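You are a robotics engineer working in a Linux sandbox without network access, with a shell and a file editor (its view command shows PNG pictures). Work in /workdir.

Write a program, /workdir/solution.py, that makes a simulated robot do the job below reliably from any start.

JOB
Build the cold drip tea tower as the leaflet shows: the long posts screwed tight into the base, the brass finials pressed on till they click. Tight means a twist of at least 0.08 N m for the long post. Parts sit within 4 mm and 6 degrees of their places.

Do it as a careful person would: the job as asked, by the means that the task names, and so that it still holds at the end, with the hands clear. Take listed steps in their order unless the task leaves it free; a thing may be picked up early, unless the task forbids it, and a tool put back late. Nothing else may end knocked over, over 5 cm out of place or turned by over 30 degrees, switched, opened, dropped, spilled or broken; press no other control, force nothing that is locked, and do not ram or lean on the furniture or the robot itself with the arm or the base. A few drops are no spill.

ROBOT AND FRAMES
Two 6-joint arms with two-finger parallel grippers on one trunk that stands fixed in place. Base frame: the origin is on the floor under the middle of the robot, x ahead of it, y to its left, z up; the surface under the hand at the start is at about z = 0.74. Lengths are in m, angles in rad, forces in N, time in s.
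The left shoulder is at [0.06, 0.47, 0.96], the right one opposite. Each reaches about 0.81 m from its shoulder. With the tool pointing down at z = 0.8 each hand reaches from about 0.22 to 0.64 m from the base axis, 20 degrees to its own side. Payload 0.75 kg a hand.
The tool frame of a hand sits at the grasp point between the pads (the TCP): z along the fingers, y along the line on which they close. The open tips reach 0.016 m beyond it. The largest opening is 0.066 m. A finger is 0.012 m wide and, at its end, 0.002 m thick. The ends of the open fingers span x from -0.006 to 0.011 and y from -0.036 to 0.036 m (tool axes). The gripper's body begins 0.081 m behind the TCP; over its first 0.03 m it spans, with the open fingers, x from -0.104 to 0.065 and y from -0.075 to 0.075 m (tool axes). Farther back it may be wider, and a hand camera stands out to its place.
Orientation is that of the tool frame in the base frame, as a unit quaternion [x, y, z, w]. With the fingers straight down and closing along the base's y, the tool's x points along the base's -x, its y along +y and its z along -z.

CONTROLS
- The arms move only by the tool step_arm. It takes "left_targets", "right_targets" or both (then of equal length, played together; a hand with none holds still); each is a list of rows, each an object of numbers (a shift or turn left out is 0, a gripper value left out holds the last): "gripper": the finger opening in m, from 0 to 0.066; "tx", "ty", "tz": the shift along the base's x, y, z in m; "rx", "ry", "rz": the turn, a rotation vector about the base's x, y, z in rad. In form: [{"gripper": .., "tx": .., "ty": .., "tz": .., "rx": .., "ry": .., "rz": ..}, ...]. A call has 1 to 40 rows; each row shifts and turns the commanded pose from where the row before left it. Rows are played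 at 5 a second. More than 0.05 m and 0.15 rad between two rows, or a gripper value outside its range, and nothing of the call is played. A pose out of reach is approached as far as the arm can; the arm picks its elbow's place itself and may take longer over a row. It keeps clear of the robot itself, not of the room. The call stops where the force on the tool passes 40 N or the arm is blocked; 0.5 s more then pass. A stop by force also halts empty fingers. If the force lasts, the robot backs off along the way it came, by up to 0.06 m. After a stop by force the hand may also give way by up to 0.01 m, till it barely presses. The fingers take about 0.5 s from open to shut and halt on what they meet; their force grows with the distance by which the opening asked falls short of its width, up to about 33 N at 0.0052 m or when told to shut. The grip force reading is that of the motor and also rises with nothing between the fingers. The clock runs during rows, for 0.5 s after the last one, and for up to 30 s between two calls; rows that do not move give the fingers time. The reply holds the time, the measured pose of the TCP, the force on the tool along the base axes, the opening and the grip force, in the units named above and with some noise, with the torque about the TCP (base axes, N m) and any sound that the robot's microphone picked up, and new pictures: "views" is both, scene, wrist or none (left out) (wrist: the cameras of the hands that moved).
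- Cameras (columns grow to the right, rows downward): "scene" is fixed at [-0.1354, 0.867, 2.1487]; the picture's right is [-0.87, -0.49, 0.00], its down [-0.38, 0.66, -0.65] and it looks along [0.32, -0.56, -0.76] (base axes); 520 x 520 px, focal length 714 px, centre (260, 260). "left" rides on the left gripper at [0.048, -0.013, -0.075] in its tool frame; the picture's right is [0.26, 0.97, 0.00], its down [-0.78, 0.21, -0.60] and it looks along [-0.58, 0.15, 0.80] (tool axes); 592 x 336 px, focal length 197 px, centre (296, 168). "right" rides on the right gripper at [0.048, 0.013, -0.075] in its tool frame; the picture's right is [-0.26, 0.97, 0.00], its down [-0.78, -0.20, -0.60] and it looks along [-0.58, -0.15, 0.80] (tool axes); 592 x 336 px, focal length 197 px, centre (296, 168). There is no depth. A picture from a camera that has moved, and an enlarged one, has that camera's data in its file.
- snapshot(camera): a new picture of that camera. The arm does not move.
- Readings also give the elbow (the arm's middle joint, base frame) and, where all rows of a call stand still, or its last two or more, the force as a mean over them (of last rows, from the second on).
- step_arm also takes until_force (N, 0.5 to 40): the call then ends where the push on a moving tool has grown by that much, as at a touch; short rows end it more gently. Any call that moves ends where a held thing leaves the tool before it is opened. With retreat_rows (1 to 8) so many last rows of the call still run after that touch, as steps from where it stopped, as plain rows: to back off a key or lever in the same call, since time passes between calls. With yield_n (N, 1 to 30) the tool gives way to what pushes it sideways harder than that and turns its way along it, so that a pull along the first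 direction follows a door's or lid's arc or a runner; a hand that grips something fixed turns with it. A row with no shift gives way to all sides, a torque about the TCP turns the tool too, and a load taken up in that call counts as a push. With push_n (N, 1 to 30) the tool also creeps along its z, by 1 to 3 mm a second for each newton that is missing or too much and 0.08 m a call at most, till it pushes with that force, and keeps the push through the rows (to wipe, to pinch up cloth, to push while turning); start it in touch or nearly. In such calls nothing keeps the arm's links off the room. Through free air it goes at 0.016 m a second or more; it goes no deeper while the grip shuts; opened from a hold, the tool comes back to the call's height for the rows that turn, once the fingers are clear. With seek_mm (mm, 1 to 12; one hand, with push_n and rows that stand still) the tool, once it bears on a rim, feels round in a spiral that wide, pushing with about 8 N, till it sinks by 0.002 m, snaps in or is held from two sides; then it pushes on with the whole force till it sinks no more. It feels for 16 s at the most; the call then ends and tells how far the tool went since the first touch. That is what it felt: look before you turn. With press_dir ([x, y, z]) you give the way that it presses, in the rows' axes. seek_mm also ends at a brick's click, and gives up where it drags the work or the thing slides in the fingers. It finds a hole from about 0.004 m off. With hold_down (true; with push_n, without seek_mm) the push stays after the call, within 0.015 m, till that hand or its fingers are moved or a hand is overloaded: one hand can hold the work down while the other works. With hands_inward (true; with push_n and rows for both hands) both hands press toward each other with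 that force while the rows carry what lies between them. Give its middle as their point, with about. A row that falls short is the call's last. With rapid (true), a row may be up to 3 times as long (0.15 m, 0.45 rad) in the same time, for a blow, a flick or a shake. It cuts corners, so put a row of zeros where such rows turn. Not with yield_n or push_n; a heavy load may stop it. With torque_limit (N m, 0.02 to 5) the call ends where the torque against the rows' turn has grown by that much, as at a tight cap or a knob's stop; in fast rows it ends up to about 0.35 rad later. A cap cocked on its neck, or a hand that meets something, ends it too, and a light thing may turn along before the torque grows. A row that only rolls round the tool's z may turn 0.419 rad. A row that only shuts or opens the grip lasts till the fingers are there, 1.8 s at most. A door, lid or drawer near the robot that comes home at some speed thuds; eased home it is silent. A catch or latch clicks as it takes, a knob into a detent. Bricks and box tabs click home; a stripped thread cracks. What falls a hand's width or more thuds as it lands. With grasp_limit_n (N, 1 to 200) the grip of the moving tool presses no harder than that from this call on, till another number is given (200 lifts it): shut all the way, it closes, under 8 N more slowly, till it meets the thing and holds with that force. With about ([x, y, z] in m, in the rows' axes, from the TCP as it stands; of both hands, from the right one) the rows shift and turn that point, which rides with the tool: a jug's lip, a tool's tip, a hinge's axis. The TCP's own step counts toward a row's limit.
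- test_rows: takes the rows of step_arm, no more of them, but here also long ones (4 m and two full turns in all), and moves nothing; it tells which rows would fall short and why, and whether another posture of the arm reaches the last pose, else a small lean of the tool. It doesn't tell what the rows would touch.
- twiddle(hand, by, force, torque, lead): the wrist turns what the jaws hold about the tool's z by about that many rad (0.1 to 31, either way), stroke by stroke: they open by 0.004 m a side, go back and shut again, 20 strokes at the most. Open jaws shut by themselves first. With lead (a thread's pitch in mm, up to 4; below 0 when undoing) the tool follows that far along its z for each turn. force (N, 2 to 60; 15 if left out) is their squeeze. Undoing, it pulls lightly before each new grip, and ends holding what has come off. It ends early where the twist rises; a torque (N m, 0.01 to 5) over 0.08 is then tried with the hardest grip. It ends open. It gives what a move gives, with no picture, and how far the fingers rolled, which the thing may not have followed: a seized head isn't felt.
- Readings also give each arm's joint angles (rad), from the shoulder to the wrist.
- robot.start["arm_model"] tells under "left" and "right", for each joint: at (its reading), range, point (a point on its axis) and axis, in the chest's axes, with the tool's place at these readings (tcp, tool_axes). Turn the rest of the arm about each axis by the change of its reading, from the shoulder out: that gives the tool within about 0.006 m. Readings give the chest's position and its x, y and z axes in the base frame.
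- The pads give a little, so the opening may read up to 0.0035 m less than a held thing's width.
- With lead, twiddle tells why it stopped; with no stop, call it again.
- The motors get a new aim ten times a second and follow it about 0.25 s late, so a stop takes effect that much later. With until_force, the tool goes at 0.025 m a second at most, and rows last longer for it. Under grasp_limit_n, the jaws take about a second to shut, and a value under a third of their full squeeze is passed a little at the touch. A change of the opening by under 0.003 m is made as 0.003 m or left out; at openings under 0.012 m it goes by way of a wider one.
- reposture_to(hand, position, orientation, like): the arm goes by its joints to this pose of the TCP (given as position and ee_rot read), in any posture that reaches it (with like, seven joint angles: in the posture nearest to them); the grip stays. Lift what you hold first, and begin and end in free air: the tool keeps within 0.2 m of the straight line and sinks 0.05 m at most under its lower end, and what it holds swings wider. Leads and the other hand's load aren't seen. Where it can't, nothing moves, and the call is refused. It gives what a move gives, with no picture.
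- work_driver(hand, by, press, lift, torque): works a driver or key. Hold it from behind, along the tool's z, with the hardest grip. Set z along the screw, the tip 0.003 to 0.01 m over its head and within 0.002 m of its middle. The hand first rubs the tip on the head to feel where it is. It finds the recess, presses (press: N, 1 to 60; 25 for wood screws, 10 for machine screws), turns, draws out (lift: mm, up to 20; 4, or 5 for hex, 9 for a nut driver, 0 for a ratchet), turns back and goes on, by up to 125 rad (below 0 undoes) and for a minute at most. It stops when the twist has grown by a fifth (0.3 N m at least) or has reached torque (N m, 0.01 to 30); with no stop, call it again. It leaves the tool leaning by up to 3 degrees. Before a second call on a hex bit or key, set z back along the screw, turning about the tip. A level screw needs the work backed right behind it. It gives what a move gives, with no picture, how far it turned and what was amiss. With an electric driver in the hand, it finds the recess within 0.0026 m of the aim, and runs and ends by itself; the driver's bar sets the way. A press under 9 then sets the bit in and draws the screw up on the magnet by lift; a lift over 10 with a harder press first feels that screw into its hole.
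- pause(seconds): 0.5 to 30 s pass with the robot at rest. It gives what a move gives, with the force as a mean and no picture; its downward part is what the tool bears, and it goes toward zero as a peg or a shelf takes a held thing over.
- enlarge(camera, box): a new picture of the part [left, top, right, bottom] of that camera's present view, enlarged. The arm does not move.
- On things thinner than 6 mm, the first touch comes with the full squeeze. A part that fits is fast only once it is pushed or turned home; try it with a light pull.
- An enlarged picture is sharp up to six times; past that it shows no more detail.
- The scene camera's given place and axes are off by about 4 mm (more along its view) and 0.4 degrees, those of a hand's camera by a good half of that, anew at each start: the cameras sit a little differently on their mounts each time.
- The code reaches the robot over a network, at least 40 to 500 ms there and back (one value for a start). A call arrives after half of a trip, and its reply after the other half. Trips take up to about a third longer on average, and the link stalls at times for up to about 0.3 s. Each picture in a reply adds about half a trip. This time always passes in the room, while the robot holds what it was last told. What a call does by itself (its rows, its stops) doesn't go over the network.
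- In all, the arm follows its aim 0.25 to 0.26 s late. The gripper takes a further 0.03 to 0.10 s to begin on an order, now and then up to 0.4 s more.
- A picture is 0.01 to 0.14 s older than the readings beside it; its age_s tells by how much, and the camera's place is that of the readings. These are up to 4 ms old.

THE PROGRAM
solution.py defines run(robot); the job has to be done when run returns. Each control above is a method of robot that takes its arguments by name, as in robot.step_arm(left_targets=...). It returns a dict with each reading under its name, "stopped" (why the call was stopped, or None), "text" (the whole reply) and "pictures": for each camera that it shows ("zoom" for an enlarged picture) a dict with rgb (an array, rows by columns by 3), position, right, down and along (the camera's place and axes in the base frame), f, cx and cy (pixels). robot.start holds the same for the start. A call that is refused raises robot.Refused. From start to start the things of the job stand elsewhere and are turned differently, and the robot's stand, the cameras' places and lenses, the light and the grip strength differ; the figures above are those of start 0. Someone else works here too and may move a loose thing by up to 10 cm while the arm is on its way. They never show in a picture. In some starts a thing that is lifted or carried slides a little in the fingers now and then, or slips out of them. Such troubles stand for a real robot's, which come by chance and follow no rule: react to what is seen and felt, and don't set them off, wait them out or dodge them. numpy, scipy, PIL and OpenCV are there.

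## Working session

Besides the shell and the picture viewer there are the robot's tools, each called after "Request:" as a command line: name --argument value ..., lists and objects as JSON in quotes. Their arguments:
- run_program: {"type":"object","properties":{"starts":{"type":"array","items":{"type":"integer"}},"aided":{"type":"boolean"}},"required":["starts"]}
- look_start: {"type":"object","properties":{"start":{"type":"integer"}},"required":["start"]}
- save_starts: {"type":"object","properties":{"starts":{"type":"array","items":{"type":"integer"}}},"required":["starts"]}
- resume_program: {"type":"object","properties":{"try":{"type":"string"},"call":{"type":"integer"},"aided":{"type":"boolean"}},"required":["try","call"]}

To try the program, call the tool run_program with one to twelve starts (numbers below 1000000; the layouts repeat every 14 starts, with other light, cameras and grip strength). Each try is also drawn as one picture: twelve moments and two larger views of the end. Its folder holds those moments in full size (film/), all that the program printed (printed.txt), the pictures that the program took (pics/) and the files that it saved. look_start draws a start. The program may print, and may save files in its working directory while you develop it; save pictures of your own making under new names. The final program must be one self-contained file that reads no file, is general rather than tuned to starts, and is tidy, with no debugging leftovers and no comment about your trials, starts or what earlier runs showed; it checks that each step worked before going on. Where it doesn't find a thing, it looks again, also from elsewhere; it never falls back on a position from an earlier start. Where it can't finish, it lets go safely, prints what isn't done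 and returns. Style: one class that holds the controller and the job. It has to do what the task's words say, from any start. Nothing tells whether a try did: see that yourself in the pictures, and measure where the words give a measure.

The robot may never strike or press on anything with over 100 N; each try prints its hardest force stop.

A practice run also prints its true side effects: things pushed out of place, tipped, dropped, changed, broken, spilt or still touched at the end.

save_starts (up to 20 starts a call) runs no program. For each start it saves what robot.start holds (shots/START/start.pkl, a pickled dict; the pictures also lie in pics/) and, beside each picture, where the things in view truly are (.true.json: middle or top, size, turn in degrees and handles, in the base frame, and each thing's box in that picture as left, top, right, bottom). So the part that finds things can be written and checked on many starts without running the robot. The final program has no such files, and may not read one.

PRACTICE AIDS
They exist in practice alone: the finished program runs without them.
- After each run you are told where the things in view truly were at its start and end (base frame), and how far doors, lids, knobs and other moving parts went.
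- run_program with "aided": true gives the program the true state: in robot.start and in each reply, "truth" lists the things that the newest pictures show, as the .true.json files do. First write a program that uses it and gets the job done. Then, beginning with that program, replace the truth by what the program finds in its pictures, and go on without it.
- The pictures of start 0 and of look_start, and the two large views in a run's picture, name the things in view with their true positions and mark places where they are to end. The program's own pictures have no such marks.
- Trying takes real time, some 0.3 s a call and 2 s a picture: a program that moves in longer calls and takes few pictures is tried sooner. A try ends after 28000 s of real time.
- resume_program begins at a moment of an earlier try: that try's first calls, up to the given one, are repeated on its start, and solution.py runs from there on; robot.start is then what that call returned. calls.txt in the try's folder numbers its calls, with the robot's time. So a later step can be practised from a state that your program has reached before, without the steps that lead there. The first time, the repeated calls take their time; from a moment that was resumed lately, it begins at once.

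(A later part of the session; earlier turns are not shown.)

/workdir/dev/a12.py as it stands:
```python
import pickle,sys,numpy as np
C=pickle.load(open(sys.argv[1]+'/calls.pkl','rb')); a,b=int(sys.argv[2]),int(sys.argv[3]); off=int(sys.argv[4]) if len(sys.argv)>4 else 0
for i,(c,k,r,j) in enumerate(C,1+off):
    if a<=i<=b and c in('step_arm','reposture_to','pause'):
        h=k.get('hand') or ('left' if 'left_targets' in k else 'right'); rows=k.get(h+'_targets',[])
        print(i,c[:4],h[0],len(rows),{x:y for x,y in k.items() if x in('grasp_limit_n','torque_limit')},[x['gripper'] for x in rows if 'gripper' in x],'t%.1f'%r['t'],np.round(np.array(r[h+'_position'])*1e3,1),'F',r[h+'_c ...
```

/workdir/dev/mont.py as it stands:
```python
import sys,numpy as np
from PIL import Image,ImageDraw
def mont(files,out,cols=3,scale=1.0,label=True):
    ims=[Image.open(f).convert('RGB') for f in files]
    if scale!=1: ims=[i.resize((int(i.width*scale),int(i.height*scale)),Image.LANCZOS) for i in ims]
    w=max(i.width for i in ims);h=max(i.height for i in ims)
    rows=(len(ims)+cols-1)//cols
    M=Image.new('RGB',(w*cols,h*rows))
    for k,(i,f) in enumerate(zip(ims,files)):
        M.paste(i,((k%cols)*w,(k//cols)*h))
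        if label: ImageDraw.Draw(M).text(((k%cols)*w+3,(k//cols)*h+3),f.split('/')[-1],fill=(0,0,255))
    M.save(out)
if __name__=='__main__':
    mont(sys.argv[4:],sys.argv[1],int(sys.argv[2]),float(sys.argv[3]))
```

Request:
run_program --starts '[43,44,45,46,48,50,51,52,53,54]' --aided true

```text
start 43: the program ran to its end; ended at 1974 s after 1075 calls; force stops 0; side effects: none; picture: runs/028_start43/film.png
truly, at the start (base frame, m): ring shelf middle [0.52, 0.315, 0.767], turned -90.0 degrees; ring shelf middle [0.34, 0.215, 0.767], turned -90.0 degrees; short post middle [0.47, -0.14, 0.802], turned -90.0 degrees; short post middle [0.47, -0.21, 0.802], turned -90.0 degrees; short post middle [0.47, -0.28, 0.802], turned -90.0 degrees; tea flask middle [0.32, -0.198, 0.795], turned 7.0 degrees; leaf glass middle [0.485, -0.367, 0.786], turned -18.0 degrees; water globe middle [0.35, -0.34, 0.817], turned -90.0 degrees; globe lid middle [0.298, 0.071, 0.765], turned 71.0 degrees; long post middle [0.565, -0.14, 0.836], turned 90.0 degrees; brass finial middle [0.456, 0.199, 0.763], turned 82.0 degrees; long post middle [0.565, -0.21, 0.836], turned 90.0 degrees; brass finial middle [0.406, 0.335, 0.763], turned 83.0 degrees; long post middle [0.565, -0.28, 0.836], turned 90.0 degrees; brass finial middle [0.514, 0.15, 0.763], turned -148.0 degrees; tower base middle [0.435, 0.01, 0.761], turned -90.0 degrees
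truly, at the end (base frame, m): ring shelf middle [0.429, 0.01, 0.898], turned -88.0 degrees; ring shelf middle [0.43, 0.009, 0.993], turned 33.0 degrees; short post middle [0.399, -0.049, 0.956], turned -78.0 degrees; short post middle [0.395, 0.065, 0.956], turned -87.0 degrees; tea flask middle [0.43, 0.01, 0.813], turned 70.0 degrees; leaf glass middle [0.428, 0.01, 0.909], turned -16.0 degrees; water globe middle [0.429, 0.009, 1.025], turned -8.0 degrees; globe lid middle [0.429, 0.009, 1.096], turned 104.0 degrees; long post middle [0.399, -0.049, 0.838], turned 128.0 degrees; brass finial middle [0.496, 0.012, 1.011], turned 104.0 degrees; long post middle [0.394, 0.065, 0.838], turned 93.0 degrees; brass finial middle [0.395, 0.065, 1.011], turned 103.0 degrees; brass finial middle [0.399, -0.049, 1.011], turned -147.0 degrees
Setback: the short post does not sit in its place.
The tower is built.

start 44: the program ran to its end; ended at 1924 s after 1203 calls; force stops 0; side effects: none; picture: runs/028_start44/film.png
truly, at the start (base frame, m): ring shelf middle [0.57, 0.315, 0.767], turned -90.0 degrees; ring shelf middle [0.39, 0.215, 0.767], turned -90.0 degrees; short post middle [0.52, -0.14, 0.802], turned -90.0 degrees; short post middle [0.52, -0.21, 0.802], turned -90.0 degrees; short post middle [0.52, -0.28, 0.802], turned -90.0 degrees; tea flask middle [0.358, -0.16, 0.795], turned -166.0 degrees; leaf glass middle [0.517, -0.36, 0.786], turned 86.0 degrees; water globe middle [0.344, -0.413, 0.803], turned -109.0 degrees; globe lid middle [0.625, -0.03, 0.765], turned -90.0 degrees; long post middle [0.615, -0.14, 0.836], turned 90.0 degrees; brass finial middle [0.35, 0.053, 0.763], turned 49.0 degrees; long post middle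 [0.615, -0.21, 0.836], turned 90.0 degrees; brass finial middle [0.666, 0.165, 0.763], turned 161.0 degrees; long post middle [0.615, -0.28, 0.836], turned 90.0 degrees; brass finial middle [0.51, 0.148, 0.763], turned -174.0 degrees; tower base middle [0.485, 0.01, 0.761], turned -90.0 degrees
truly, at the end (base frame, m): ring shelf middle [0.478, 0.007, 0.898], turned -92.0 degrees; ring shelf middle [0.478, 0.007, 0.993], turned -92.0 degrees; short post middle [0.443, -0.049, 0.956], turned -84.0 degrees; short post middle [0.448, 0.065, 0.956], turned -92.0 degrees; short post middle [0.544, 0.004, 0.956], turned -37.0 degrees; tea flask middle [0.479, 0.008, 0.813], turned -110.0 degrees; leaf glass middle [0.478, 0.008, 0.909], turned 82.0 degrees; water globe middle [0.477, 0.008, 1.025], turned -4.0 degrees; globe lid middle [0.476, 0.007, 1.096], turned 177.0 degrees; long post middle [0.443, -0.049, 0.838], turned 122.0 degrees; brass finial middle [0.443, -0.049, 1.011], turned 44.0 degrees; long post middle [0.448, 0.066, 0.838], turned 112.0 degrees; brass finial middle [0.544, 0.004, 1.011], turned 127.0 degrees; long post middle [0.544, 0.004, 0.838], turned 84.0 degrees; brass finial middle [0.448, 0.065, 1.011], turned -177.0 degrees
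Setback: reposture_to was refused: it found no way there; nothing moved.
The tower is built.

start 45: the program ran to its end; ended at 400 s after 202 calls; force stops 0; side effects: dt base is still touched; picture: runs/028_start45/film.png
truly, at the start (base frame, m): ring shelf middle [0.57, 0.315, 0.767], turned -90.0 degrees; ring shelf middle [0.39, 0.215, 0.767], turned -90.0 degrees; short post middle [0.52, -0.14, 0.802], turned -90.0 degrees; short post middle [0.52, -0.21, 0.802], turned -90.0 degrees; short post middle [0.52, -0.28, 0.802], turned -90.0 degrees; tea flask middle [0.335, -0.013, 0.795], turned -64.0 degrees; leaf glass middle [0.583, -0.387, 0.786], turned 34.0 degrees; water globe middle [0.423, -0.21, 0.813], turned -170.0 degrees; globe lid middle [0.625, -0.03, 0.765], turned -90.0 degrees; long post middle [0.615, -0.14, 0.836], turned 90.0 degrees; brass finial middle [0.443, 0.329, 0.763], turned 5.0 degrees; long post middle [0.615, -0.21, 0.836], turned 90.0 degrees; brass finial middle [0.549, 0.145, 0.763], turned 26.0 degrees; long post middle [0.615, -0.28, 0.836], turned 90.0 degrees; brass finial middle [0.369, 0.089, 0.763], turned -168.0 degrees; tower base middle [0.485, 0.01, 0.761], turned -90.0 degrees
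truly, at the end (base frame, m): ring shelf middle [0.57, 0.315, 0.767], turned -90.0 degrees; ring shelf middle [0.39, 0.215, 0.767], turned -90.0 degrees; short post middle [0.52, -0.14, 0.802], turned -90.0 degrees; short post middle [0.52, -0.21, 0.802], turned -90.0 degrees; short post middle [0.52, -0.28, 0.802], turned -90.0 degrees; tea flask middle [0.335, -0.013, 0.795], turned -64.0 degrees; leaf glass middle [0.583, -0.387, 0.786], turned 34.0 degrees; water globe middle [0.423, -0.21, 0.813], turned -170.0 degrees; globe lid middle [0.345, -0.263, 0.765], turned -164.0 degrees; long post middle [0.615, -0.139, 0.836], turned 90.0 degrees; brass finial middle [0.443, 0.329, 0.763], turned 5.0 degrees; long post middle [0.615, -0.209, 0.836], turned 90.0 degrees; brass finial middle [0.549, 0.145, 0.763], turned 26.0 degrees; long post middle [0.584, -0.067, 0.76], turned 2.0 degrees; brass finial middle [0.369, 0.089, 0.763], turned -168.0 degrees; tower base middle [0.484, 0.011, 0.761], turned -90.0 degrees
Setback: the post is not to be seen.
Setback: the post is not to be seen.
Setback: the post is not to be seen.
Setback: the post is not to be seen.
Setback: the post is not to be seen.
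 s.nset>MAXSET: raise RuntimeError('too many setbacks')
                      ^^^^^^^^^^^^^^^^^^^^^^^^^^^^^^^^^^^^^^^
RuntimeError: too many setbacks

start 46: the program ran to its end; ended at 1661 s after 1006 calls; force stops 0; side effects: none; picture: runs/028_start46/film.png
truly, at the start (base frame, m): ring shelf middle [0.57, 0.215, 0.767], turned -90.0 degrees; ring shelf middle [0.39, 0.115, 0.767], turned -90.0 degrees; short post middle [0.52, -0.24, 0.802], turned -90.0 degrees; short post middle [0.52, -0.31, 0.802], turned -90.0 degrees; short post middle [0.52, -0.38, 0.802], turned -90.0 degrees; tea flask middle [0.335, -0.141, 0.795], turned 163.0 degrees; leaf glass middle [0.44, -0.354, 0.786], turned 24.0 degrees; water globe middle [0.328, -0.466, 0.813], turned 81.0 degrees; globe lid middle [0.538, 0.078, 0.765], turned -56.0 degrees; long post middle [0.615, -0.24, 0.836], turned 90.0 degrees; brass finial middle [0.656, 0.104, 0.763], turned -57.0 degrees; long post middle [0.615, -0.31, 0.836], turned 90.0 degrees; brass finial middle [0.359, -0.019, 0.763], turned 45.0 degrees; long post middle [0.615, -0.38, 0.836], turned 90.0 degrees; brass finial middle [0.656, -0.34, 0.763], turned 95.0 degrees; tower base middle [0.485, -0.09, 0.761], turned -90.0 degrees
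truly, at the end (base frame, m): ring shelf middle [0.48, -0.093, 0.993], turned -93.0 degrees; ring shelf middle [0.48, -0.094, 0.898], turned -92.0 degrees; short post middle [0.445, -0.148, 0.956], turned -74.0 degrees; short post middle [0.45, -0.035, 0.956], turned -81.0 degrees; short post middle [0.547, -0.096, 0.956], turned -101.0 degrees; tea flask middle [0.48, -0.093, 0.813], turned -140.0 degrees; leaf glass middle [0.481, -0.093, 0.909], turned 91.0 degrees; water globe middle [0.479, -0.094, 1.025], turned 48.0 degrees; globe lid middle [0.478, -0.094, 1.096], turned -38.0 degrees; long post middle [0.45, -0.035, 0.838], turned 124.0 degrees; brass finial middle [0.45, -0.035, 1.011], turned -78.0 degrees; long post middle [0.546, -0.096, 0.838], turned 101.0 degrees; brass finial middle [0.547, -0.096, 1.011], turned 64.0 degrees; long post middle [0.445, -0.149, 0.838], turned 143.0 degrees; brass finial middle [0.445, -0.148, 1.011], turned 123.0 degrees
Setback: the globe is not where it was.
The tower is built.

start 48: the program ran to its end; ended at 3394 s after 1548 calls; force stops 0; side effects: none; picture: runs/028_start48/film.png
truly, at the start (base frame, m): ring shelf middle [0.52, 0.315, 0.767], turned -90.0 degrees; ring shelf middle [0.34, 0.215, 0.767], turned -90.0 degrees; short post middle [0.47, -0.14, 0.802], turned -90.0 degrees; short post middle [0.47, -0.21, 0.802], turned -90.0 degrees; short post middle [0.47, -0.28, 0.802], turned -90.0 degrees; tea flask middle [0.298, -0.155, 0.795], turned -57.0 degrees; leaf glass middle [0.479, -0.359, 0.786], turned 92.0 degrees; water globe middle [0.285, -0.414, 0.803], turned 63.0 degrees; globe lid middle [0.513, 0.175, 0.765], turned 132.0 degrees; long post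 middle [0.565, -0.14, 0.836], turned 90.0 degrees; brass finial middle [0.585, 0.163, 0.763], turned 54.0 degrees; long post middle [0.565, -0.21, 0.836], turned 90.0 degrees; brass finial middle [0.58, 0.115, 0.763], turned 90.0 degrees; long post middle [0.565, -0.28, 0.836], turned 90.0 degrees; brass finial middle [0.58, 0.055, 0.763], turned 90.0 degrees; tower base middle [0.435, 0.01, 0.761], turned -90.0 degrees
truly, at the end (base frame, m): ring shelf middle [0.433, 0.007, 0.898], turned -89.0 degrees; ring shelf middle [0.433, 0.007, 0.993], turned 31.0 degrees; short post middle [0.401, -0.05, 0.956], turned -80.0 degrees; short post middle [0.399, 0.063, 0.956], turned -88.0 degrees; short post middle [0.499, 0.008, 0.956], turned -109.0 degrees; tea flask middle [0.433, 0.008, 0.813], turned 5.0 degrees; leaf glass middle [0.433, 0.008, 0.909], turned 94.0 degrees; water globe middle [0.334, -0.527, 0.783], turned 74.0 degrees; globe lid middle [0.513, 0.174, 0.765], turned 132.0 degrees; long post middle [0.401, -0.05, 0.838], turned 129.0 degrees; brass finial middle [0.401, -0.05, 1.011], turned 55.0 degrees; long post middle [0.399, 0.064, 0.838], turned 108.0 degrees; brass finial middle [0.399, 0.063, 1.011], turned 72.0 degrees; long post middle [0.499, 0.009, 0.838], turned 99.0 degrees; brass finial middle [0.499, 0.009, 1.011], turned 101.0 degrees; tower base middle [0.433, 0.008, 0.761], turned -89.0 degrees
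Setback: the globe is not where it was.
Setback: no globe is to be found.
Setback: no way is found to bring the globe to its place.
Setback: no way is found to bring the globe to its place.
Setback: no globe is to be found.
 s.nset>MAXSET: raise RuntimeError('too many setbacks')
                      ^^^^^^^^^^^^^^^^^^^^^^^^^^^^^^^^^^^^^^^
RuntimeError: too many setbacks

start 50: the program ran to its end; ended at 1051 s after 574 calls; force stops 0; side effects: dt base is still touched; picture: runs/028_start50/film.png
truly, at the start (base frame, m): ring shelf middle [0.57, 0.365, 0.767], turned -90.0 degrees; ring shelf middle [0.39, 0.265, 0.767], turned -90.0 degrees; short post middle [0.52, -0.09, 0.802], turned -90.0 degrees; short post middle [0.52, -0.16, 0.802], turned -90.0 degrees; short post middle [0.52, -0.23, 0.802], turned -90.0 degrees; tea flask middle [0.336, 0.004, 0.795], turned -177.0 degrees; leaf glass middle [0.529, -0.316, 0.786], turned -101.0 degrees; water globe middle [0.432, -0.198, 0.813], turned -91.0 degrees; globe lid middle [0.625, 0.02, 0.765], turned -90.0 degrees; long post middle [0.615, -0.09, 0.836], turned 90.0 degrees; brass finial middle [0.511, 0.219, 0.763], turned -163.0 degrees; long post middle [0.615, -0.16, 0.836], turned 90.0 degrees; brass finial middle [0.601, 0.203, 0.763], turned -120.0 degrees; long post middle [0.615, -0.23, 0.836], turned 90.0 degrees; brass finial middle [0.569, 0.256, 0.763], turned 7.0 degrees; wiper cage middle [0.52, -0.75, 0.775], turned -90.0 degrees
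truly, at the end (base frame, m): ring shelf middle [0.569, 0.363, 0.767], turned -90.0 degrees; ring shelf middle [0.389, 0.263, 0.767], turned -90.0 degrees; short post middle [0.518, -0.092, 0.802], turned -90.0 degrees; short post middle [0.519, -0.162, 0.802], turned -90.0 degrees; short post middle [0.519, -0.232, 0.802], turned -90.0 degrees; tea flask middle [0.335, 0.002, 0.795], turned -177.0 degrees; leaf glass middle [0.528, -0.318, 0.786], turned -101.0 degrees; water globe middle [0.43, -0.2, 0.813], turned -92.0 degrees; globe lid middle [0.347, 0.141, 0.765], turned -161.0 degrees; long post middle [0.543, 0.054, 0.838], turned 145.0 degrees; brass finial middle [0.51, 0.217, 0.763], turned -163.0 degrees; long post middle [0.508, -0.066, 0.76], turned 65.0 degrees; brass finial middle [0.6, 0.201, 0.763], turned -120.0 degrees; long post middle [0.443, 0.11, 0.838], turned 90.0 degrees; brass finial middle [0.568, 0.254, 0.763], turned 7.0 degrees; tower base middle [0.477, 0.053, 0.761], turned -89.0 degrees
Setback: the long post does not sit in its place.
Setback: the post is not to be seen.
Setback: the post is not to be seen.
Setback: the post is not to be seen.
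Setback: the post is not to be seen.
 s.nset>MAXSET: raise RuntimeError('too many setbacks')
                      ^^^^^^^^^^^^^^^^^^^^^^^^^^^^^^^^^^^^^^^
RuntimeError: too many setbacks

start 51: the program ran to its end; ended at 2011 s after 1211 calls; force stops 0; side effects: none; picture: runs/028_start51/film.png
truly, at the start (base frame, m): ring shelf middle [0.57, 0.365, 0.767], turned -90.0 degrees; ring shelf middle [0.39, 0.265, 0.767], turned -90.0 degrees; short post middle [0.52, -0.09, 0.802], turned -90.0 degrees; short post middle [0.52, -0.16, 0.802], turned -90.0 degrees; short post middle [0.52, -0.23, 0.802], turned -90.0 degrees; tea flask middle [0.32, -0.16, 0.795], turned 176.0 degrees; leaf glass middle [0.595, -0.328, 0.786], turned -42.0 degrees; water globe middle [0.45, -0.341, 0.813], turned -163.0 degrees; globe lid middle [0.321, 0.043, 0.765], turned -4.0 degrees; long post middle [0.615, -0.09, 0.836], turned 90.0 degrees; brass finial middle [0.701, 0.207, 0.751], turned -125.0 degrees; long post middle [0.615, -0.16, 0.836], turned 90.0 degrees; brass finial middle [0.454, 0.423, 0.763], turned 55.0 degrees; long post middle [0.615, -0.23, 0.836], turned 90.0 degrees; brass finial middle [0.63, 0.105, 0.763], turned 90.0 degrees; tower base middle [0.485, 0.06, 0.761], turned -90.0 degrees
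truly, at the end (base frame, m): ring shelf middle [0.48, 0.064, 0.898], turned -88.0 degrees; ring shelf middle [0.479, 0.063, 0.993], turned -88.0 degrees; short post middle [0.545, 0.066, 0.956], turned -67.0 degrees; short post middle [0.449, 0.005, 0.956], turned -56.0 degrees; short post middle [0.444, 0.119, 0.956], turned -30.0 degrees; tea flask middle [0.48, 0.063, 0.813], turned -162.0 degrees; leaf glass middle [0.481, 0.065, 0.909], turned -40.0 degrees; water globe middle [0.478, 0.063, 1.025], turned -62.0 degrees; globe lid middle [0.477, 0.063, 1.096], turned 8.0 degrees; long post middle [0.546, 0.066, 0.838], turned 149.0 degrees; brass finial middle [0.449, 0.005, 1.011], turned -62.0 degrees; long post middle [0.449, 0.005, 0.838], turned 113.0 degrees; brass finial middle [0.444, 0.119, 1.011], turned 80.0 degrees; long post middle [0.445, 0.119, 0.838], turned 35.0 degrees; brass finial middle [0.545, 0.066, 1.011], turned 95.0 degrees
Setback: no way is found to bring the finial to its place.
Setback: the left arm finds no free way.
Setback: the left arm finds no free way.
Setback: the globe does not go in.
Setback: the globe does not sit in its place.
The tower is built.

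start 52: the program ran to its end; ended at 1539 s after 919 calls; force stops 0; side effects: none; picture: runs/028_start52/film.png
truly, at the start (base frame, m): ring shelf middle [0.52, 0.215, 0.767], turned -90.0 degrees; ring shelf middle [0.34, 0.115, 0.767], turned -90.0 degrees; short post middle [0.47, -0.24, 0.802], turned -90.0 degrees; short post middle [0.47, -0.31, 0.802], turned -90.0 degrees; short post middle [0.47, -0.38, 0.802], turned -90.0 degrees; tea flask middle [0.33, -0.24, 0.795], turned -90.0 degrees; leaf glass middle [0.534, -0.491, 0.786], turned 83.0 degrees; water globe middle [0.347, -0.352, 0.813], turned 107.0 degrees; globe lid middle [0.277, -0.158, 0.765], turned -95.0 degrees; long post middle [0.565, -0.24, 0.836], turned 90.0 degrees; brass finial middle [0.384, 0.264, 0.763], turned 22.0 degrees; long post middle [0.565, -0.31, 0.836], turned 90.0 degrees; brass finial middle [0.463, 0.086, 0.763], turned -17.0 degrees; long post middle [0.565, -0.38, 0.836], turned 90.0 degrees; brass finial middle [0.505, 0.089, 0.763], turned 6.0 degrees; tower base middle [0.435, -0.09, 0.761], turned -90.0 degrees
truly, at the end (base frame, m): ring shelf middle [0.431, -0.093, 0.993], turned -92.0 degrees; ring shelf middle [0.431, -0.091, 0.898], turned -91.0 degrees; short post middle [0.397, -0.149, 0.956], turned -80.0 degrees; short post middle [0.4, -0.035, 0.956], turned -83.0 degrees; short post middle [0.497, -0.095, 0.956], turned -100.0 degrees; tea flask middle [0.431, -0.092, 0.813], turned -11.0 degrees; leaf glass middle [0.43, -0.09, 0.909], turned 121.0 degrees; water globe middle [0.43, -0.092, 1.025], turned 57.0 degrees; globe lid middle [0.431, -0.093, 1.096], turned -156.0 degrees; long post middle [0.497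, -0.094, 0.838], turned 101.0 degrees; brass finial middle [0.497, -0.095, 1.011], turned 102.0 degrees; long post middle [0.4, -0.034, 0.838], turned 124.0 degrees; brass finial middle [0.397, -0.149, 1.011], turned -7.0 degrees; long post middle [0.397, -0.149, 0.838], turned 116.0 degrees
The tower is built.

start 53: the program ran to its end; ended at 2449 s after 1184 calls; force stops 0; side effects: none; picture: runs/028_start53/film.png
truly, at the start (base frame, m): ring shelf middle [0.52, 0.315, 0.767], turned -90.0 degrees; ring shelf middle [0.34, 0.215, 0.767], turned -90.0 degrees; short post middle [0.47, -0.14, 0.802], turned -90.0 degrees; short post middle [0.47, -0.21, 0.802], turned -90.0 degrees; short post middle [0.47, -0.28, 0.802], turned -90.0 degrees; tea flask middle [0.282, -0.123, 0.795], turned 114.0 degrees; leaf glass middle [0.27, 0.006, 0.786], turned -51.0 degrees; water globe middle [0.295, -0.384, 0.813], turned -46.0 degrees; globe lid middle [0.575, -0.03, 0.765], turned -90.0 degrees; long post middle [0.565, -0.14, 0.836], turned 90.0 degrees; brass finial middle [0.493, 0.153, 0.763], turned -19.0 degrees; long post middle [0.565, -0.21, 0.836], turned 90.0 degrees; brass finial middle [0.671, 0.176, 0.753], turned -21.0 degrees; long post middle [0.565, -0.28, 0.836], turned 90.0 degrees; brass finial middle [0.58, 0.055, 0.763], turned 90.0 degrees; wiper cage middle [0.47, -0.8, 0.775], turned -90.0 degrees
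truly, at the end (base frame, m): ring shelf middle [0.434, 0.015, 0.898], turned -94.0 degrees; ring shelf middle [0.433, 0.015, 0.993], turned 26.0 degrees; short post middle [0.397, -0.039, 0.956], turned -74.0 degrees; short post middle [0.499, 0.011, 0.956], turned -46.0 degrees; short post middle [0.404, 0.075, 0.956], turned -10.0 degrees; tea flask middle [0.432, 0.015, 0.813], turned 131.0 degrees; leaf glass middle [0.434, 0.015, 0.909], turned -65.0 degrees; water globe middle [0.295, -0.382, 0.813], turned -46.0 degrees; globe lid middle [0.39, -0.157, 0.765], turned -161.0 degrees; long post middle [0.397, -0.039, 0.838], turned 104.0 degrees; brass finial middle [0.404, 0.075, 1.011], turned -32.0 degrees; long post middle [0.405, 0.075, 0.838], turned 99.0 degrees; brass finial middle [0.671, 0.176, 0.753], turned -21.0 degrees; long post middle [0.499, 0.011, 0.838], turned 89.0 degrees; brass finial middle [0.499, 0.011, 1.011], turned 95.0 degrees; drip tower leaflet middle [0.779, 0.127, 0.873], turned -89.0 degrees
Setback: the finial is not where it was.
Setback: no way is found to bring the finial to its place.
Setback: no way is found to bring the finial to its place.
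Setback: no way is found to bring the finial to its place.
Setback: no way is found to bring the finial to its place.
 s.nset>MAXSET: raise RuntimeError('too many setbacks')
                      ^^^^^^^^^^^^^^^^^^^^^^^^^^^^^^^^^^^^^^^
RuntimeError: too many setbacks

start 54: the program ran to its end; ended at 1594 s after 1014 calls; force stops 0; side effects: none; picture: runs/028_start54/film.png
truly, at the start (base frame, m): ring shelf middle [0.57, 0.365, 0.767], turned -90.0 degrees; ring shelf middle [0.39, 0.265, 0.767], turned -90.0 degrees; short post middle [0.52, -0.09, 0.802], turned -90.0 degrees; short post middle [0.52, -0.16, 0.802], turned -90.0 degrees; short post middle [0.52, -0.23, 0.802], turned -90.0 degrees; tea flask middle [0.48, -0.365, 0.793], turned -138.0 degrees; leaf glass middle [0.395, -0.222, 0.786], turned 52.0 degrees; water globe middle [0.605, -0.317, 0.813], turned -85.0 degrees; globe lid middle [0.309, 0.021, 0.765], turned 110.0 degrees; long post middle [0.615, -0.09, 0.836], turned 90.0 degrees; brass finial middle [0.665, 0.208, 0.763], turned 23.0 degrees; long post middle [0.615, -0.16, 0.836], turned 90.0 degrees; brass finial middle [0.566, 0.19, 0.763], turned 99.0 degrees; long post middle [0.615, -0.23, 0.836], turned 90.0 degrees; brass finial middle [0.504, 0.248, 0.763], turned -64.0 degrees; tower base middle [0.485, 0.06, 0.761], turned -90.0 degrees
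truly, at the end (base frame, m): ring shelf middle [0.482, 0.063, 0.898], turned -89.0 degrees; ring shelf middle [0.482, 0.062, 0.993], turned -89.0 degrees; short post middle [0.548, 0.063, 0.956], turned -58.0 degrees; short post middle [0.45, 0.005, 0.956], turned -57.0 degrees; short post middle [0.448, 0.119, 0.956], turned -31.0 degrees; tea flask middle [0.483, 0.062, 0.813], turned -44.0 degrees; leaf glass middle [0.483, 0.062, 0.909], turned 122.0 degrees; water globe middle [0.483, 0.062, 1.025], turned -23.0 degrees; globe lid middle [0.483, 0.062, 1.096], turned 136.0 degrees; long post middle [0.448, 0.119, 0.838], turned 113.0 degrees; brass finial middle [0.45, 0.005, 1.011], turned 2.0 degrees; long post middle [0.548, 0.064, 0.838], turned 150.0 degrees; brass finial middle [0.448, 0.119, 1.011], turned 81.0 degrees; long post middle [0.45, 0.005, 0.838], turned 122.0 degrees; brass finial middle [0.548, 0.063, 1.011], turned -42.0 degrees
The tower is built.
```

```bash
cd /workdir; sort -k2 -n /tmp/mem.txt | tail -2; grep -v "stroke" runs/028_start45/log.txt | tail -n +18 | cut -c1-170 | head -40
```

```text
18:20:56 2867
18:21:07 2889
CKPT 63 prepared cpu 36 wall 221 t 139.2
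== plan long post : lid [625.9 -28.2 749.3] right cost 10.6 tilt 0.80>0.80 cpu 9.5 t139 [ 345.6 -268.5  750. ]
   68 t188 lid 86 0.51 [-5.8 -1.  -0.  -2.8 -0.5  0. ] F [ 1.7  1.4 -0.6] w35.0
   71 t191 lid 87 0.45 [-2.2 -1.1  0.4  2.6  1.1 -0.5] F [-3.5 -2.9  0.8] w35.0
   73 t194 lid 87 0.45 [-0.1  0.   0.3  1.5 -3.6  2.3] F [-4.2 -3.5  0.1] w35.0
== plan long post : long post [ 617.2 -278.1  756.7] right cost 0.5 tilt 0.80>0.80 cpu 11.5 t215 final
   87 t237 long post 133 0.91 [-1.2  0.7 -2.   0.8  1.1 -0.2] F [ 2.7 -0.3 -1.1] w35.0
   90 t240 long post 133 0.92 [-0.2 -0.6 -0.3 -0.9 -0.4  0.2] F [ 3.6  0.5 -1.9] w35.0
   92 t243 long post 133 0.92 [-0.4 -0.3 -0.8 11.5  8.1 -4.2] F [-2.8 -0.9  0.8] w35.0
   100 t260 long post 136 0.96 [ -0.6   0.3 -31.8 -15.3   6.7   0. ] F [-2.1 -2.5 -0.5] w17.7
   103 t261 long post 124 1.00 [ -0.3   1.5 -14.6  -6.8   7.7   0. ] F [0.9 0.1 0.5] w17.7
   106 t263 long post 124 1.00 [ 0.5  1.3 -6.8 -5.1  3.1  0. ] F [-0.6 -0.4 -0.3] w17.7
   109 t265 long post 124 0.99 [-0.6  0.1 -2.3 -9.5  7.6  0. ] F [ 0.2  1.2 -0.3] w17.7
   110 t267 long post 124 0.99 [-0.3] F [ 0.1 -2.   4.9] w17.7
   114 t270 long post 208 0.98 [-0.   0.7  0.1  3.3 -0.6  0. ] F [ 3.9  2.9 -2.2] w34.7
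   128 t292 long post 108 0.97 [ 0.   5.3 -0.7  0.1 -4.9] F [ 1.4  0.8 -0.4] w34.7
!! SETBACK 135 t302 long post the post is not to be seen
!! SETBACK 150 t325 long post the post is not to be seen
!! SETBACK 163 t344 long post the post is not to be seen
!! SETBACK 176 t363 long post the post is not to be seen
!! SETBACK 189 t381 long post the post is not to be seen
!! SETBACK 202 t399 long post the post is not to be seen
Traceback (most recent call last):
  File "solution.py", line 2041, in advance
    try: super().advance(step)
         ~~~~~~~~~~~~~~~^^^^^^
  File "solution.py", line 1637, in advance
    (self.screw if step.kind == "long post" else self.press_again)(step)
    ~~~~~~~~~~~~~~~~~~~~~~~~~~~~~~~~~~~~~~~~~~~~~~~~~~~~~~~~~~~~~~^^^^^^
  File "solution.py", line 1566, in screw
    self.thread_left(arm, step)
    ~~~~~~~~~~~~~~~~^^^^^^^^^^^
  File "solution.py", line 1542, in thread_left
    raise Setback("the post is not to be seen")
<run_path>.Setback: the post is not to be seen

During handling of the above exception, another exception occurred:

Traceback (most recent call last):
  File "solution.py", line 2073, in go
```

```bash
cd /workdir && grep -n "SETBACK" runs/028_start50/log.txt; grep -v "stroke" runs/028_start50/log.txt | cut -c1-170 | tail -62 | head -42
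```

```text
33:!! SETBACK 116 t270 long post the long post does not sit in its place
143:!! SETBACK 518 t955 long post the post is not to be seen
144:!! SETBACK 533 t983 long post the post is not to be seen
145:!! SETBACK 546 t1003 long post the post is not to be seen
146:!! SETBACK 561 t1026 long post the post is not to be seen
147:!! SETBACK 574 t1050 long post the post is not to be seen
   398 t744 long post 140 0.98 [10.5  2.8 -7.3 -9.8 18.3] F [-0.8  0.8  0.4] w34.8
   405 t758 long post 140 0.98 [ 12.6   2.3  -7.8 -10.3  17.6] F [-0.3  1.2  0.3] w34.8
   412 t772 long post 143 0.97 [14.7  1.9 -7.6 -9.7 19.2] F [-1.1  2.  -0.2] w34.8
   419 t786 long post 141 0.98 [ 16.8   1.4  -7.9 -10.4  18.5] F [-1.3  2.1  0.7] w34.8
   426 t799 long post 142 0.97 [ 18.8   1.1  -8.  -10.4  17.9] F [-0.7  0.4 -0.5] w34.8
   433 t812 long post 140 0.99 [ 20.9   0.7  -8.2 -10.7  16.4] F [-0.6 -0.3 -0.8] w34.8
   440 t826 long post 140 0.98 [ 23.    0.3  -8.1 -10.5  16.5] F [-1.4  1.1 -0.6] w34.8
   447 t840 long post 144 0.98 [ 25.1  -0.1  -7.9 -10.7  16.2] F [-1.7  1.6  0.1] w34.8
   454 t853 long post 142 0.99 [ 27.2  -0.1  -7.9 -10.7  17.1] F [-1.3  1.   0.2] w34.8
   truth  long post [([0.444, 0.107, 0.838], 89.0, 0, [0.759, 0.917])] est mid [441.3 107.5 838. ] z0 759.0 lean [0. 0.]
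   truth  base [([0.478, 0.051, 0.761], -89.0, 0, [0.75, 0.772])] est mid [475.5  51.  760.7] z0 749.7 lean [1.3 1.7]
CKPT 464 long post True cpu 90 wall 1259 mem 338 t 870.1
== plan long post : long post [ 614.5 -158.2  756.2] right cost 0.4 tilt 0.64>0.64 cpu 0.7 t870 final
   469 t878 long post 140 0.91 [-2.  -1.4  0.3  1.2 -2.9 -0.2] F [-0.1 -0.4 -1. ] w35.1
   471 t880 long post 141 0.93 [-0.8 -1.   1.7 -0.8 -0.6 -0.4] F [-3.3 -1.3  0.7] w35.1
   474 t884 long post 141 0.93 [ 0.3 -0.1 -0.3  7.3 -3.1 -2.4] F [-1.9 -1.7 -0.8] w35.1
   482 t900 long post 140 0.92 [ -0.2  -2.9 -32.  -17.8   5.9   0. ] F [-0.2 -0.7 -0.5] w17.4
   485 t902 long post 120 0.97 [  0.6   1.7 -15.5  -1.7   6.8   0. ] F [-0.4 -0.6  0.8] w17.4
   488 t904 long post 117 0.95 [ 0.2  0.7 -9.4 -6.3  3.3  0. ] F [ 1.8 -0.1  0.4] w17.4
   491 t906 long post 119 0.95 [ -0.7   0.1  -2.7 -10.7   5.1   0. ] F [ 0.6  0.8 -0.4] w17.4
   492 t909 long post 119 0.95 [-0.1] F [ 0.4 -1.1  3.4] w17.1
   496 t912 long post 212 0.97 [ 0.1 -0.1  0.1  1.3 -0.1  0. ] F [ 2.5  3.3 -1. ] w35.1
   511 t941 long post 91 0.92 [  0.    5.   -8.7 -10.1  18.1] F [0.6 0.8 0.2] w35.1
!! SETBACK 518 t955 long post the post is not to be seen
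!! SETBACK 533 t983 long post the post is not to be seen
!! SETBACK 546 t1003 long post the post is not to be seen
!! SETBACK 561 t1026 long post the post is not to be seen
!! SETBACK 574 t1050 long post the post is not to be seen
Traceback (most recent call last):
  File "solution.py", line 2041, in advance
    try: super().advance(step)
         ~~~~~~~~~~~~~~~^^^^^^
  File "solution.py", line 1637, in advance
    (self.screw if step.kind == "long post" else self.press_again)(step)
    ~~~~~~~~~~~~~~~~~~~~~~~~~~~~~~~~~~~~~~~~~~~~~~~~~~~~~~~~~~~~~~^^^^^^
  File "solution.py", line 1566, in screw
    self.thread_left(arm, step)
    ~~~~~~~~~~~~~~~~^^^^^^^^^^^
  File "solution.py", line 1542, in thread_left
    raise Setback("the post is not to be seen")
<run_path>.Setback: the post is not to be seen
```

```bash
cd /workdir && python3 dev/a12.py runs/028_start45 114 136 | cut -c1-170; python3 dev/a12.py runs/028_start50 504 519 | cut -c1-170; ls runs/028_start45/*.png | head -20
```

```text
115 step l 20 {} [] t278.4 [442.4 114.3 821.3] F [0.8, -1.0, 0.6] T [0.03, 0.0, 0.02] w 0.066 0.1 
116 repo l 0 {} [] t279.3 [442.2 114.6 821. ] F [0.5, 0.2, -0.6] T [0.0, -0.02, -0.02] w 0.066 0.0 
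117 step l 6 {'grasp_limit_n': 12} [0.0] t281.3 [449.   76.8 798.7] F [-1.5, 1.7, 2.1] T [-0.02, 0.0, 0.01] w 0.0341 0.0 
118 step l 5 {} [] t282.9 [448.2  79.9 785.7] F [-0.2, -0.2, 3.0] T [-0.02, 0.03, -0.03] w 0.0 12.9 
119 step l 3 {} [] t284.2 [447.5  82.1 785.6] F [3.2, -5.9, 18.3] T [-0.31, -0.03, 0.09] w 0.0 13.3 
120 step r 7 {} [] t286.2 [541.  -31.3 873.2] F [0.1, 0.9, 0.8] T [-0.01, -0.02, -0.06] w 0.0347 0.0 
121 repo r 0 {} [] t287.1 [540.8 -32.4 872. ] F [0.4, -0.3, -0.5] T [0.0, -0.01, 0.02] w 0.0347 0.2 
124 step r 7 {} [0.0348] t289.6 [554.4   3.4 839.1] F [-4.3, -2.8, 0.7] T [-0.03, -0.05, -0.03] w 0.0347 0.1 
125 step r 7 {} [0.0348] t291.6 [553.6   3.9 841.3] F [-4.9, -2.7, 0.7] T [0.05, 0.02, -0.09] w 0.0347 0.1 
126 repo r 0 {} [] t292.5 [555.4   4.  842.2] F [1.4, 0.8, -0.4] T [0.01, -0.03, 0.05] w 0.0347 0.1 
129 step r 2 {} [] t294.0 [552.8   3.4 836.6] F [5.7, 3.2, -0.9] T [0.02, 0.01, 0.07] w 0.0347 0.1 
130 step r 1 {'grasp_limit_n': 12} [0.0] t295.9 [553.7   2.2 836.9] F [3.5, 2.0, -1.0] T [0.02, 0.0, -0.05] w 0.018 10.2 
131 step r 9 {} [] t298.4 [553.6   3.6 838.8] F [0.0, -0.3, -1.0] T [0.04, -0.04, 0.01] w 0.018 9.9 
132 step r 11 {} [0.0348] t301.5 [555.8   2.5 843.1] F [-5.1, -3.5, 0.6] T [0.04, 0.03, -0.05] w 0.035 0.0 
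133 repo r 0 {} [] t302.4 [555.4   2.7 844.1] F [-1.6, -1.3, 0.1] T [0.03, -0.02, 0.0] w 0.035 0.0 
136 repo l 0 {} [] t304.1 [447.1  82.2 785.8] F [-2.9, 1.6, 3.4] T [0.0, -0.03, -0.02] w 0.0 12.9 
504 repo r 0 {} [] t934.5 [442.9 -32.3 878.7] F [2.2, 1.5, -0.7] T [0.0, -0.02, 0.01] w 0.0351 0.1 
507 step r 6 {} [0.0348] t937.0 [446.5  -6.6 836.6] F [-2.2, -3.8, -0.6] T [-0.02, 0.02, 0.05] w 0.0351 0.0 
508 step r 10 {} [0.0348] t939.7 [446.1  -7.5 833.5] F [-4.6, -3.4, 1.0] T [-0.03, -0.05, -0.06] w 0.0351 0.2 
509 repo r 0 {} [] t940.6 [447.6  -6.6 835.2] F [0.6, 0.8, 0.2] T [-0.04, 0.02, 0.03] w 0.0351 0.0 
512 step r 2 {} [] t942.5 [445.   -7.1 832.2] F [4.4, 3.1, -0.1] T [0.01, 0.0, 0.01] w 0.0351 0.1 
513 step r 1 {'grasp_limit_n': 12} [0.0] t944.4 [445.5  -7.1 833.2] F [1.5, 1.5, 0.2] T [0.06, -0.13, -0.01] w 0.0177 10.5 
514 step r 19 {} [] t948.9 [444.4  -4.1 837.3] F [-1.8, -4.1, -0.4] T [0.0, -0.07, 0.07] w 0.0177 10.2 
515 step r 21 {} [0.0348] t954.0 [447.4  -6.6 836.7] F [-4.1, -3.6, 0.8] T [0.03, -0.04, -0.07] w 0.0348 0.1 
516 repo r 0 {} [] t954.9 [447.   -6.9 837.4] F [-2.4, -2.8, -0.8] T [0.01, -0.02, 0.02] w 0.0348 0.0 
519 repo l 0 {} [] t956.8 [495.3  82.  792.6] F [-2.4, 0.3, 3.8] T [-0.04, 0.03, 0.01] w 0.0 8.5 
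runs/028_start45/d0109_001_rightaimlongpost.png
runs/028_start45/d0109_002_leftaimlongpost.png
runs/028_start45/d0114_003_rightconflongpost.png
runs/028_start45/d0114_004_leftconflongpost.png
runs/028_start45/d0135_005_leftset.png
runs/028_start45/d0135_006_rightset.png
runs/028_start45/d0135_007_leftset.png
runs/028_start45/d0150_008_leftset.png
runs/028_start45/d0150_009_rightset.png
runs/028_start45/d0150_010_leftset.png
runs/028_start45/d0163_011_leftset.png
runs/028_start45/d0163_012_rightset.png
runs/028_start45/d0163_013_leftset.png
runs/028_start45/d0176_014_leftset.png
runs/028_start45/d0176_015_rightset.png
runs/028_start45/d0176_016_leftset.png
runs/028_start45/d0189_017_leftset.png
runs/028_start45/d0189_018_rightset.png
runs/028_start45/d0189_019_leftset.png
runs/028_start45/d0202_020_leftset.png
```

```bash
cd /workdir && ls runs/028_start45/pics/*.png | sed 's/.*\///' | sort -n | tr '\n' ' ' | cut -c1-900; grep -n "" runs/028_start45/calls.txt | sed -n '124,138p' | cut -c1-100; grep stroke runs/028_start45/log.txt runs/028_start50/log.txt | cut -c1-170 | sed -n '1,3p;$p'
```

```text
000_left.png 000_right.png 000_scene.png 009_zoom.png 010_zoom.png 011_zoom.png 012_zoom.png 017_left.png 021_left.png 025_left.png 029_left.png 032_left.png 036_left.png 040_left.png 044_left.png 050_right.png 054_right.png 058_right.png 062_right.png 065_right.png 069_right.png 073_right.png 077_right.png 080_zoom.png 086_zoom.png 089_zoom.png 097_zoom.png 103_zoom.png 108_zoom.png 111_zoom.png 121_zoom.png 122_zoom.png 124_zoom.png 125_zoom.png 127_zoom.png 128_zoom.png 130_zoom.png 131_zoom.png 136_zoom.png 137_zoom.png 146_zoom.png 147_zoom.png 151_zoom.png 152_zoom.png 159_zoom.png 160_zoom.png 175_zoom.png 176_zoom.png 189_zoom.png 190_zoom.png 203_zoom.png 204_zoom.png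 217_zoom.png 218_zoom.png 231_zoom.png 232_zoom.png 
124:124 289.6 s step_arm
125:125 291.6 s step_arm
126:126 292.5 s reposture_to
127:127 292.6 s enlarge
128:128 292.8 s enlarge
129:129 294.0 s step_arm
130:130 295.9 s step_arm
131:131 298.4 s step_arm
132:132 301.5 s step_arm
133:133 302.4 s reposture_to
134:134 302.5 s enlarge
135:135 302.7 s enlarge
136:136 304.1 s reposture_to
137:137 305.1 s step_arm
138:138 307.4 s step_arm
runs/028_start45/log.txt:      stroke 0.87 off 4.0 y -1.1 tilt 0.88 w 18.0 ff 9.9 Tz 0.01 F [ 0.  -0.3 -1. ] holder [ 2.  -1.7 17.8]
runs/028_start50/log.txt:      stroke 1.40 off 4.1 y -0.2 tilt 0.31 w 18.0 ff 11.0 Tz 0.08 F [-3.6  2.4 -5. ] holder [ 4.4  7.  12.6]
runs/028_start50/log.txt:      stroke 1.40 off 4.3 y -0.2 tilt 0.31 w 18.0 ff 10.8 Tz 0.06 F [-5.9  4.8 -0.2] holder [ 3.3  3.9 15.3]
runs/028_start50/log.txt:      stroke 2.27 off 4.0 y -1.3 tilt 0.56 w 17.7 ff 10.2 Tz 0.07 F [-1.8 -4.1 -0.4] holder [ 1.6 -7.9 23.4]
```

```bash
cd /workdir && P=runs/028_start45/pics; ls runs/028_start50/pics/*.png | sed 's/.*\///' | sort -n | tail -14 | head -6 | tr '\n' ' '; Q=runs/028_start50/pics; F=$(ls $Q/*.png | sed 's/.*\///' | sort -n | tail -20 | head -4 | sed "s|^|$Q/|"); echo $F;  python3 dev/mont.py /tmp/m.png 4 0.6 $P/151_zoom.png $P/152_zoom.png $P/159_zoom.png $P/160_zoom.png $F
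```

```text
551_zoom.png 552_zoom.png 556_zoom.png 557_zoom.png 563_zoom.png 564_zoom.png runs/028_start50/pics/532_zoom.png runs/028_start50/pics/533_zoom.png runs/028_start50/pics/535_zoom.png runs/028_start50/pics/536_zoom.png
```

View /tmp/m.png

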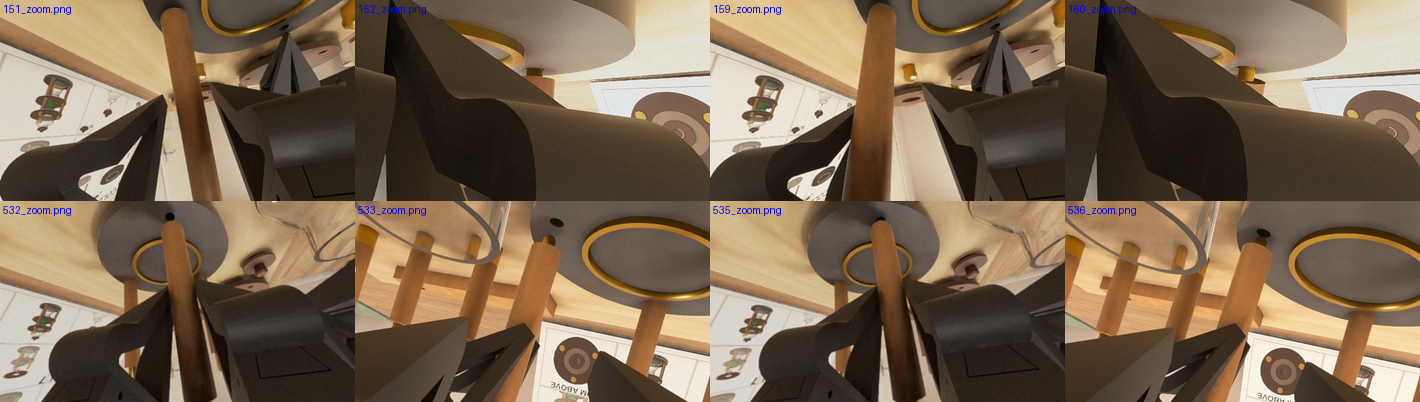

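```bash
cd /workdir && grep -v "stroke\|^   [0-9]\|truth" runs/028_start48/log.txt | cut -c1-170 | grep -A12 "plan globe" | head -20; grep -i "globe" runs/028_start48/log.txt | head -3; python3 dev/a12.py runs/028_start48 $(grep SETBACK runs/028_start48/log.txt | head -1 | awk '{print $3-10, $3+4}') | cut -c1-150; ls runs/028_start48/*set.png
```

```text
== plan globe : globe [ 286.8 -417.8  739.2] right cost 2.7 tilt 1.05>1.05 cpu 0.4 t1576 final
!! SETBACK 936 t1585 globe the globe is not where it was
!! SETBACK 1067 t1981 globe no globe is to be found
!! SETBACK 1185 t2320 globe no way is found to bring the globe to its place
!! SETBACK 1266 t2563 globe no way is found to bring the globe to its place
!! SETBACK 1416 t3000 globe no globe is to be found
!! SETBACK 1548 t3394 globe no globe is to be found
Traceback (most recent call last):
  File "solution.py", line 2041, in advance
    try: super().advance(step)
         ~~~~~~~~~~~~~~~^^^^^^
  File "solution.py", line 1640, in advance
    self.take(self.plan(step))
== plan globe : globe [ 286.8 -417.8  739.2] right cost 2.7 tilt 1.05>1.05 cpu 0.4 t1576 final
   936 t1585 globe 90 0.09 [-6.2 13.1 -0.1 -0.1 -0.1 -0. ] F [-0.8 -0.1 -0.5] w65.9
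926 step l 1 {} [0.037] t1574.2 [ 398.6  -51.1 1024.6] F [0.4, -2.5, -0.8] T [0.03, 0.05, 0.04] w 0.0374 0.0 
927 step l 8 {} [] t1576.4 [ 381.6  -23.  1064.3] F [2.9, -4.1, 1.0] T [-0.05, 0.0, 0.0] w 0.0374 0.0 
933 step r 21 {} [] t1583.1 [ 293.6 -367.7  881.7] F [0.2, 0.6, 0.6] T [0.08, 0.0, 0.04] w 0.0352 0.0 
934 repo r 0 {} [] t1583.9 [ 293.6 -367.7  881.6] F [0.4, 0.6, -0.8] T [0.01, 0.03, -0.03] w 0.0352 0.0 
935 step r 1 {} [0.066] t1584.9 [ 293.6 -367.6  881.6] F [-0.8, -0.1, -0.5] T [0.0, -0.04, 0.0] w 0.0659 0.1 
937 repo l 0 {} [] t1586.0 [ 382.   -22.1 1064.9] F [1.4, -1.9, -0.1] T [0.05, 0.04, 0.0] w 0.0374 0.1 
938 repo r 0 {} [] t1586.8 [ 293.9 -367.3  881.4] F [0.0, 0.0, -1.0] T [-0.06, 0.0, -0.03] w 0.0659 0.0 
940 step l 40 {} [] t1595.6 [  84.9  671.4 1138.5] F [1.3, 1.1, 1.5] T [0.03, -0.02, 0.03] w 0.0374 0.0 
runs/028_start48/d0936_053_rightset.png
runs/028_start48/d1067_054_rightset.png
runs/028_start48/d1185_055_leftset.png
runs/028_start48/d1266_056_rightset.png
runs/028_start48/d1416_057_rightset.png
runs/028_start48/d1548_058_leftset.png
```

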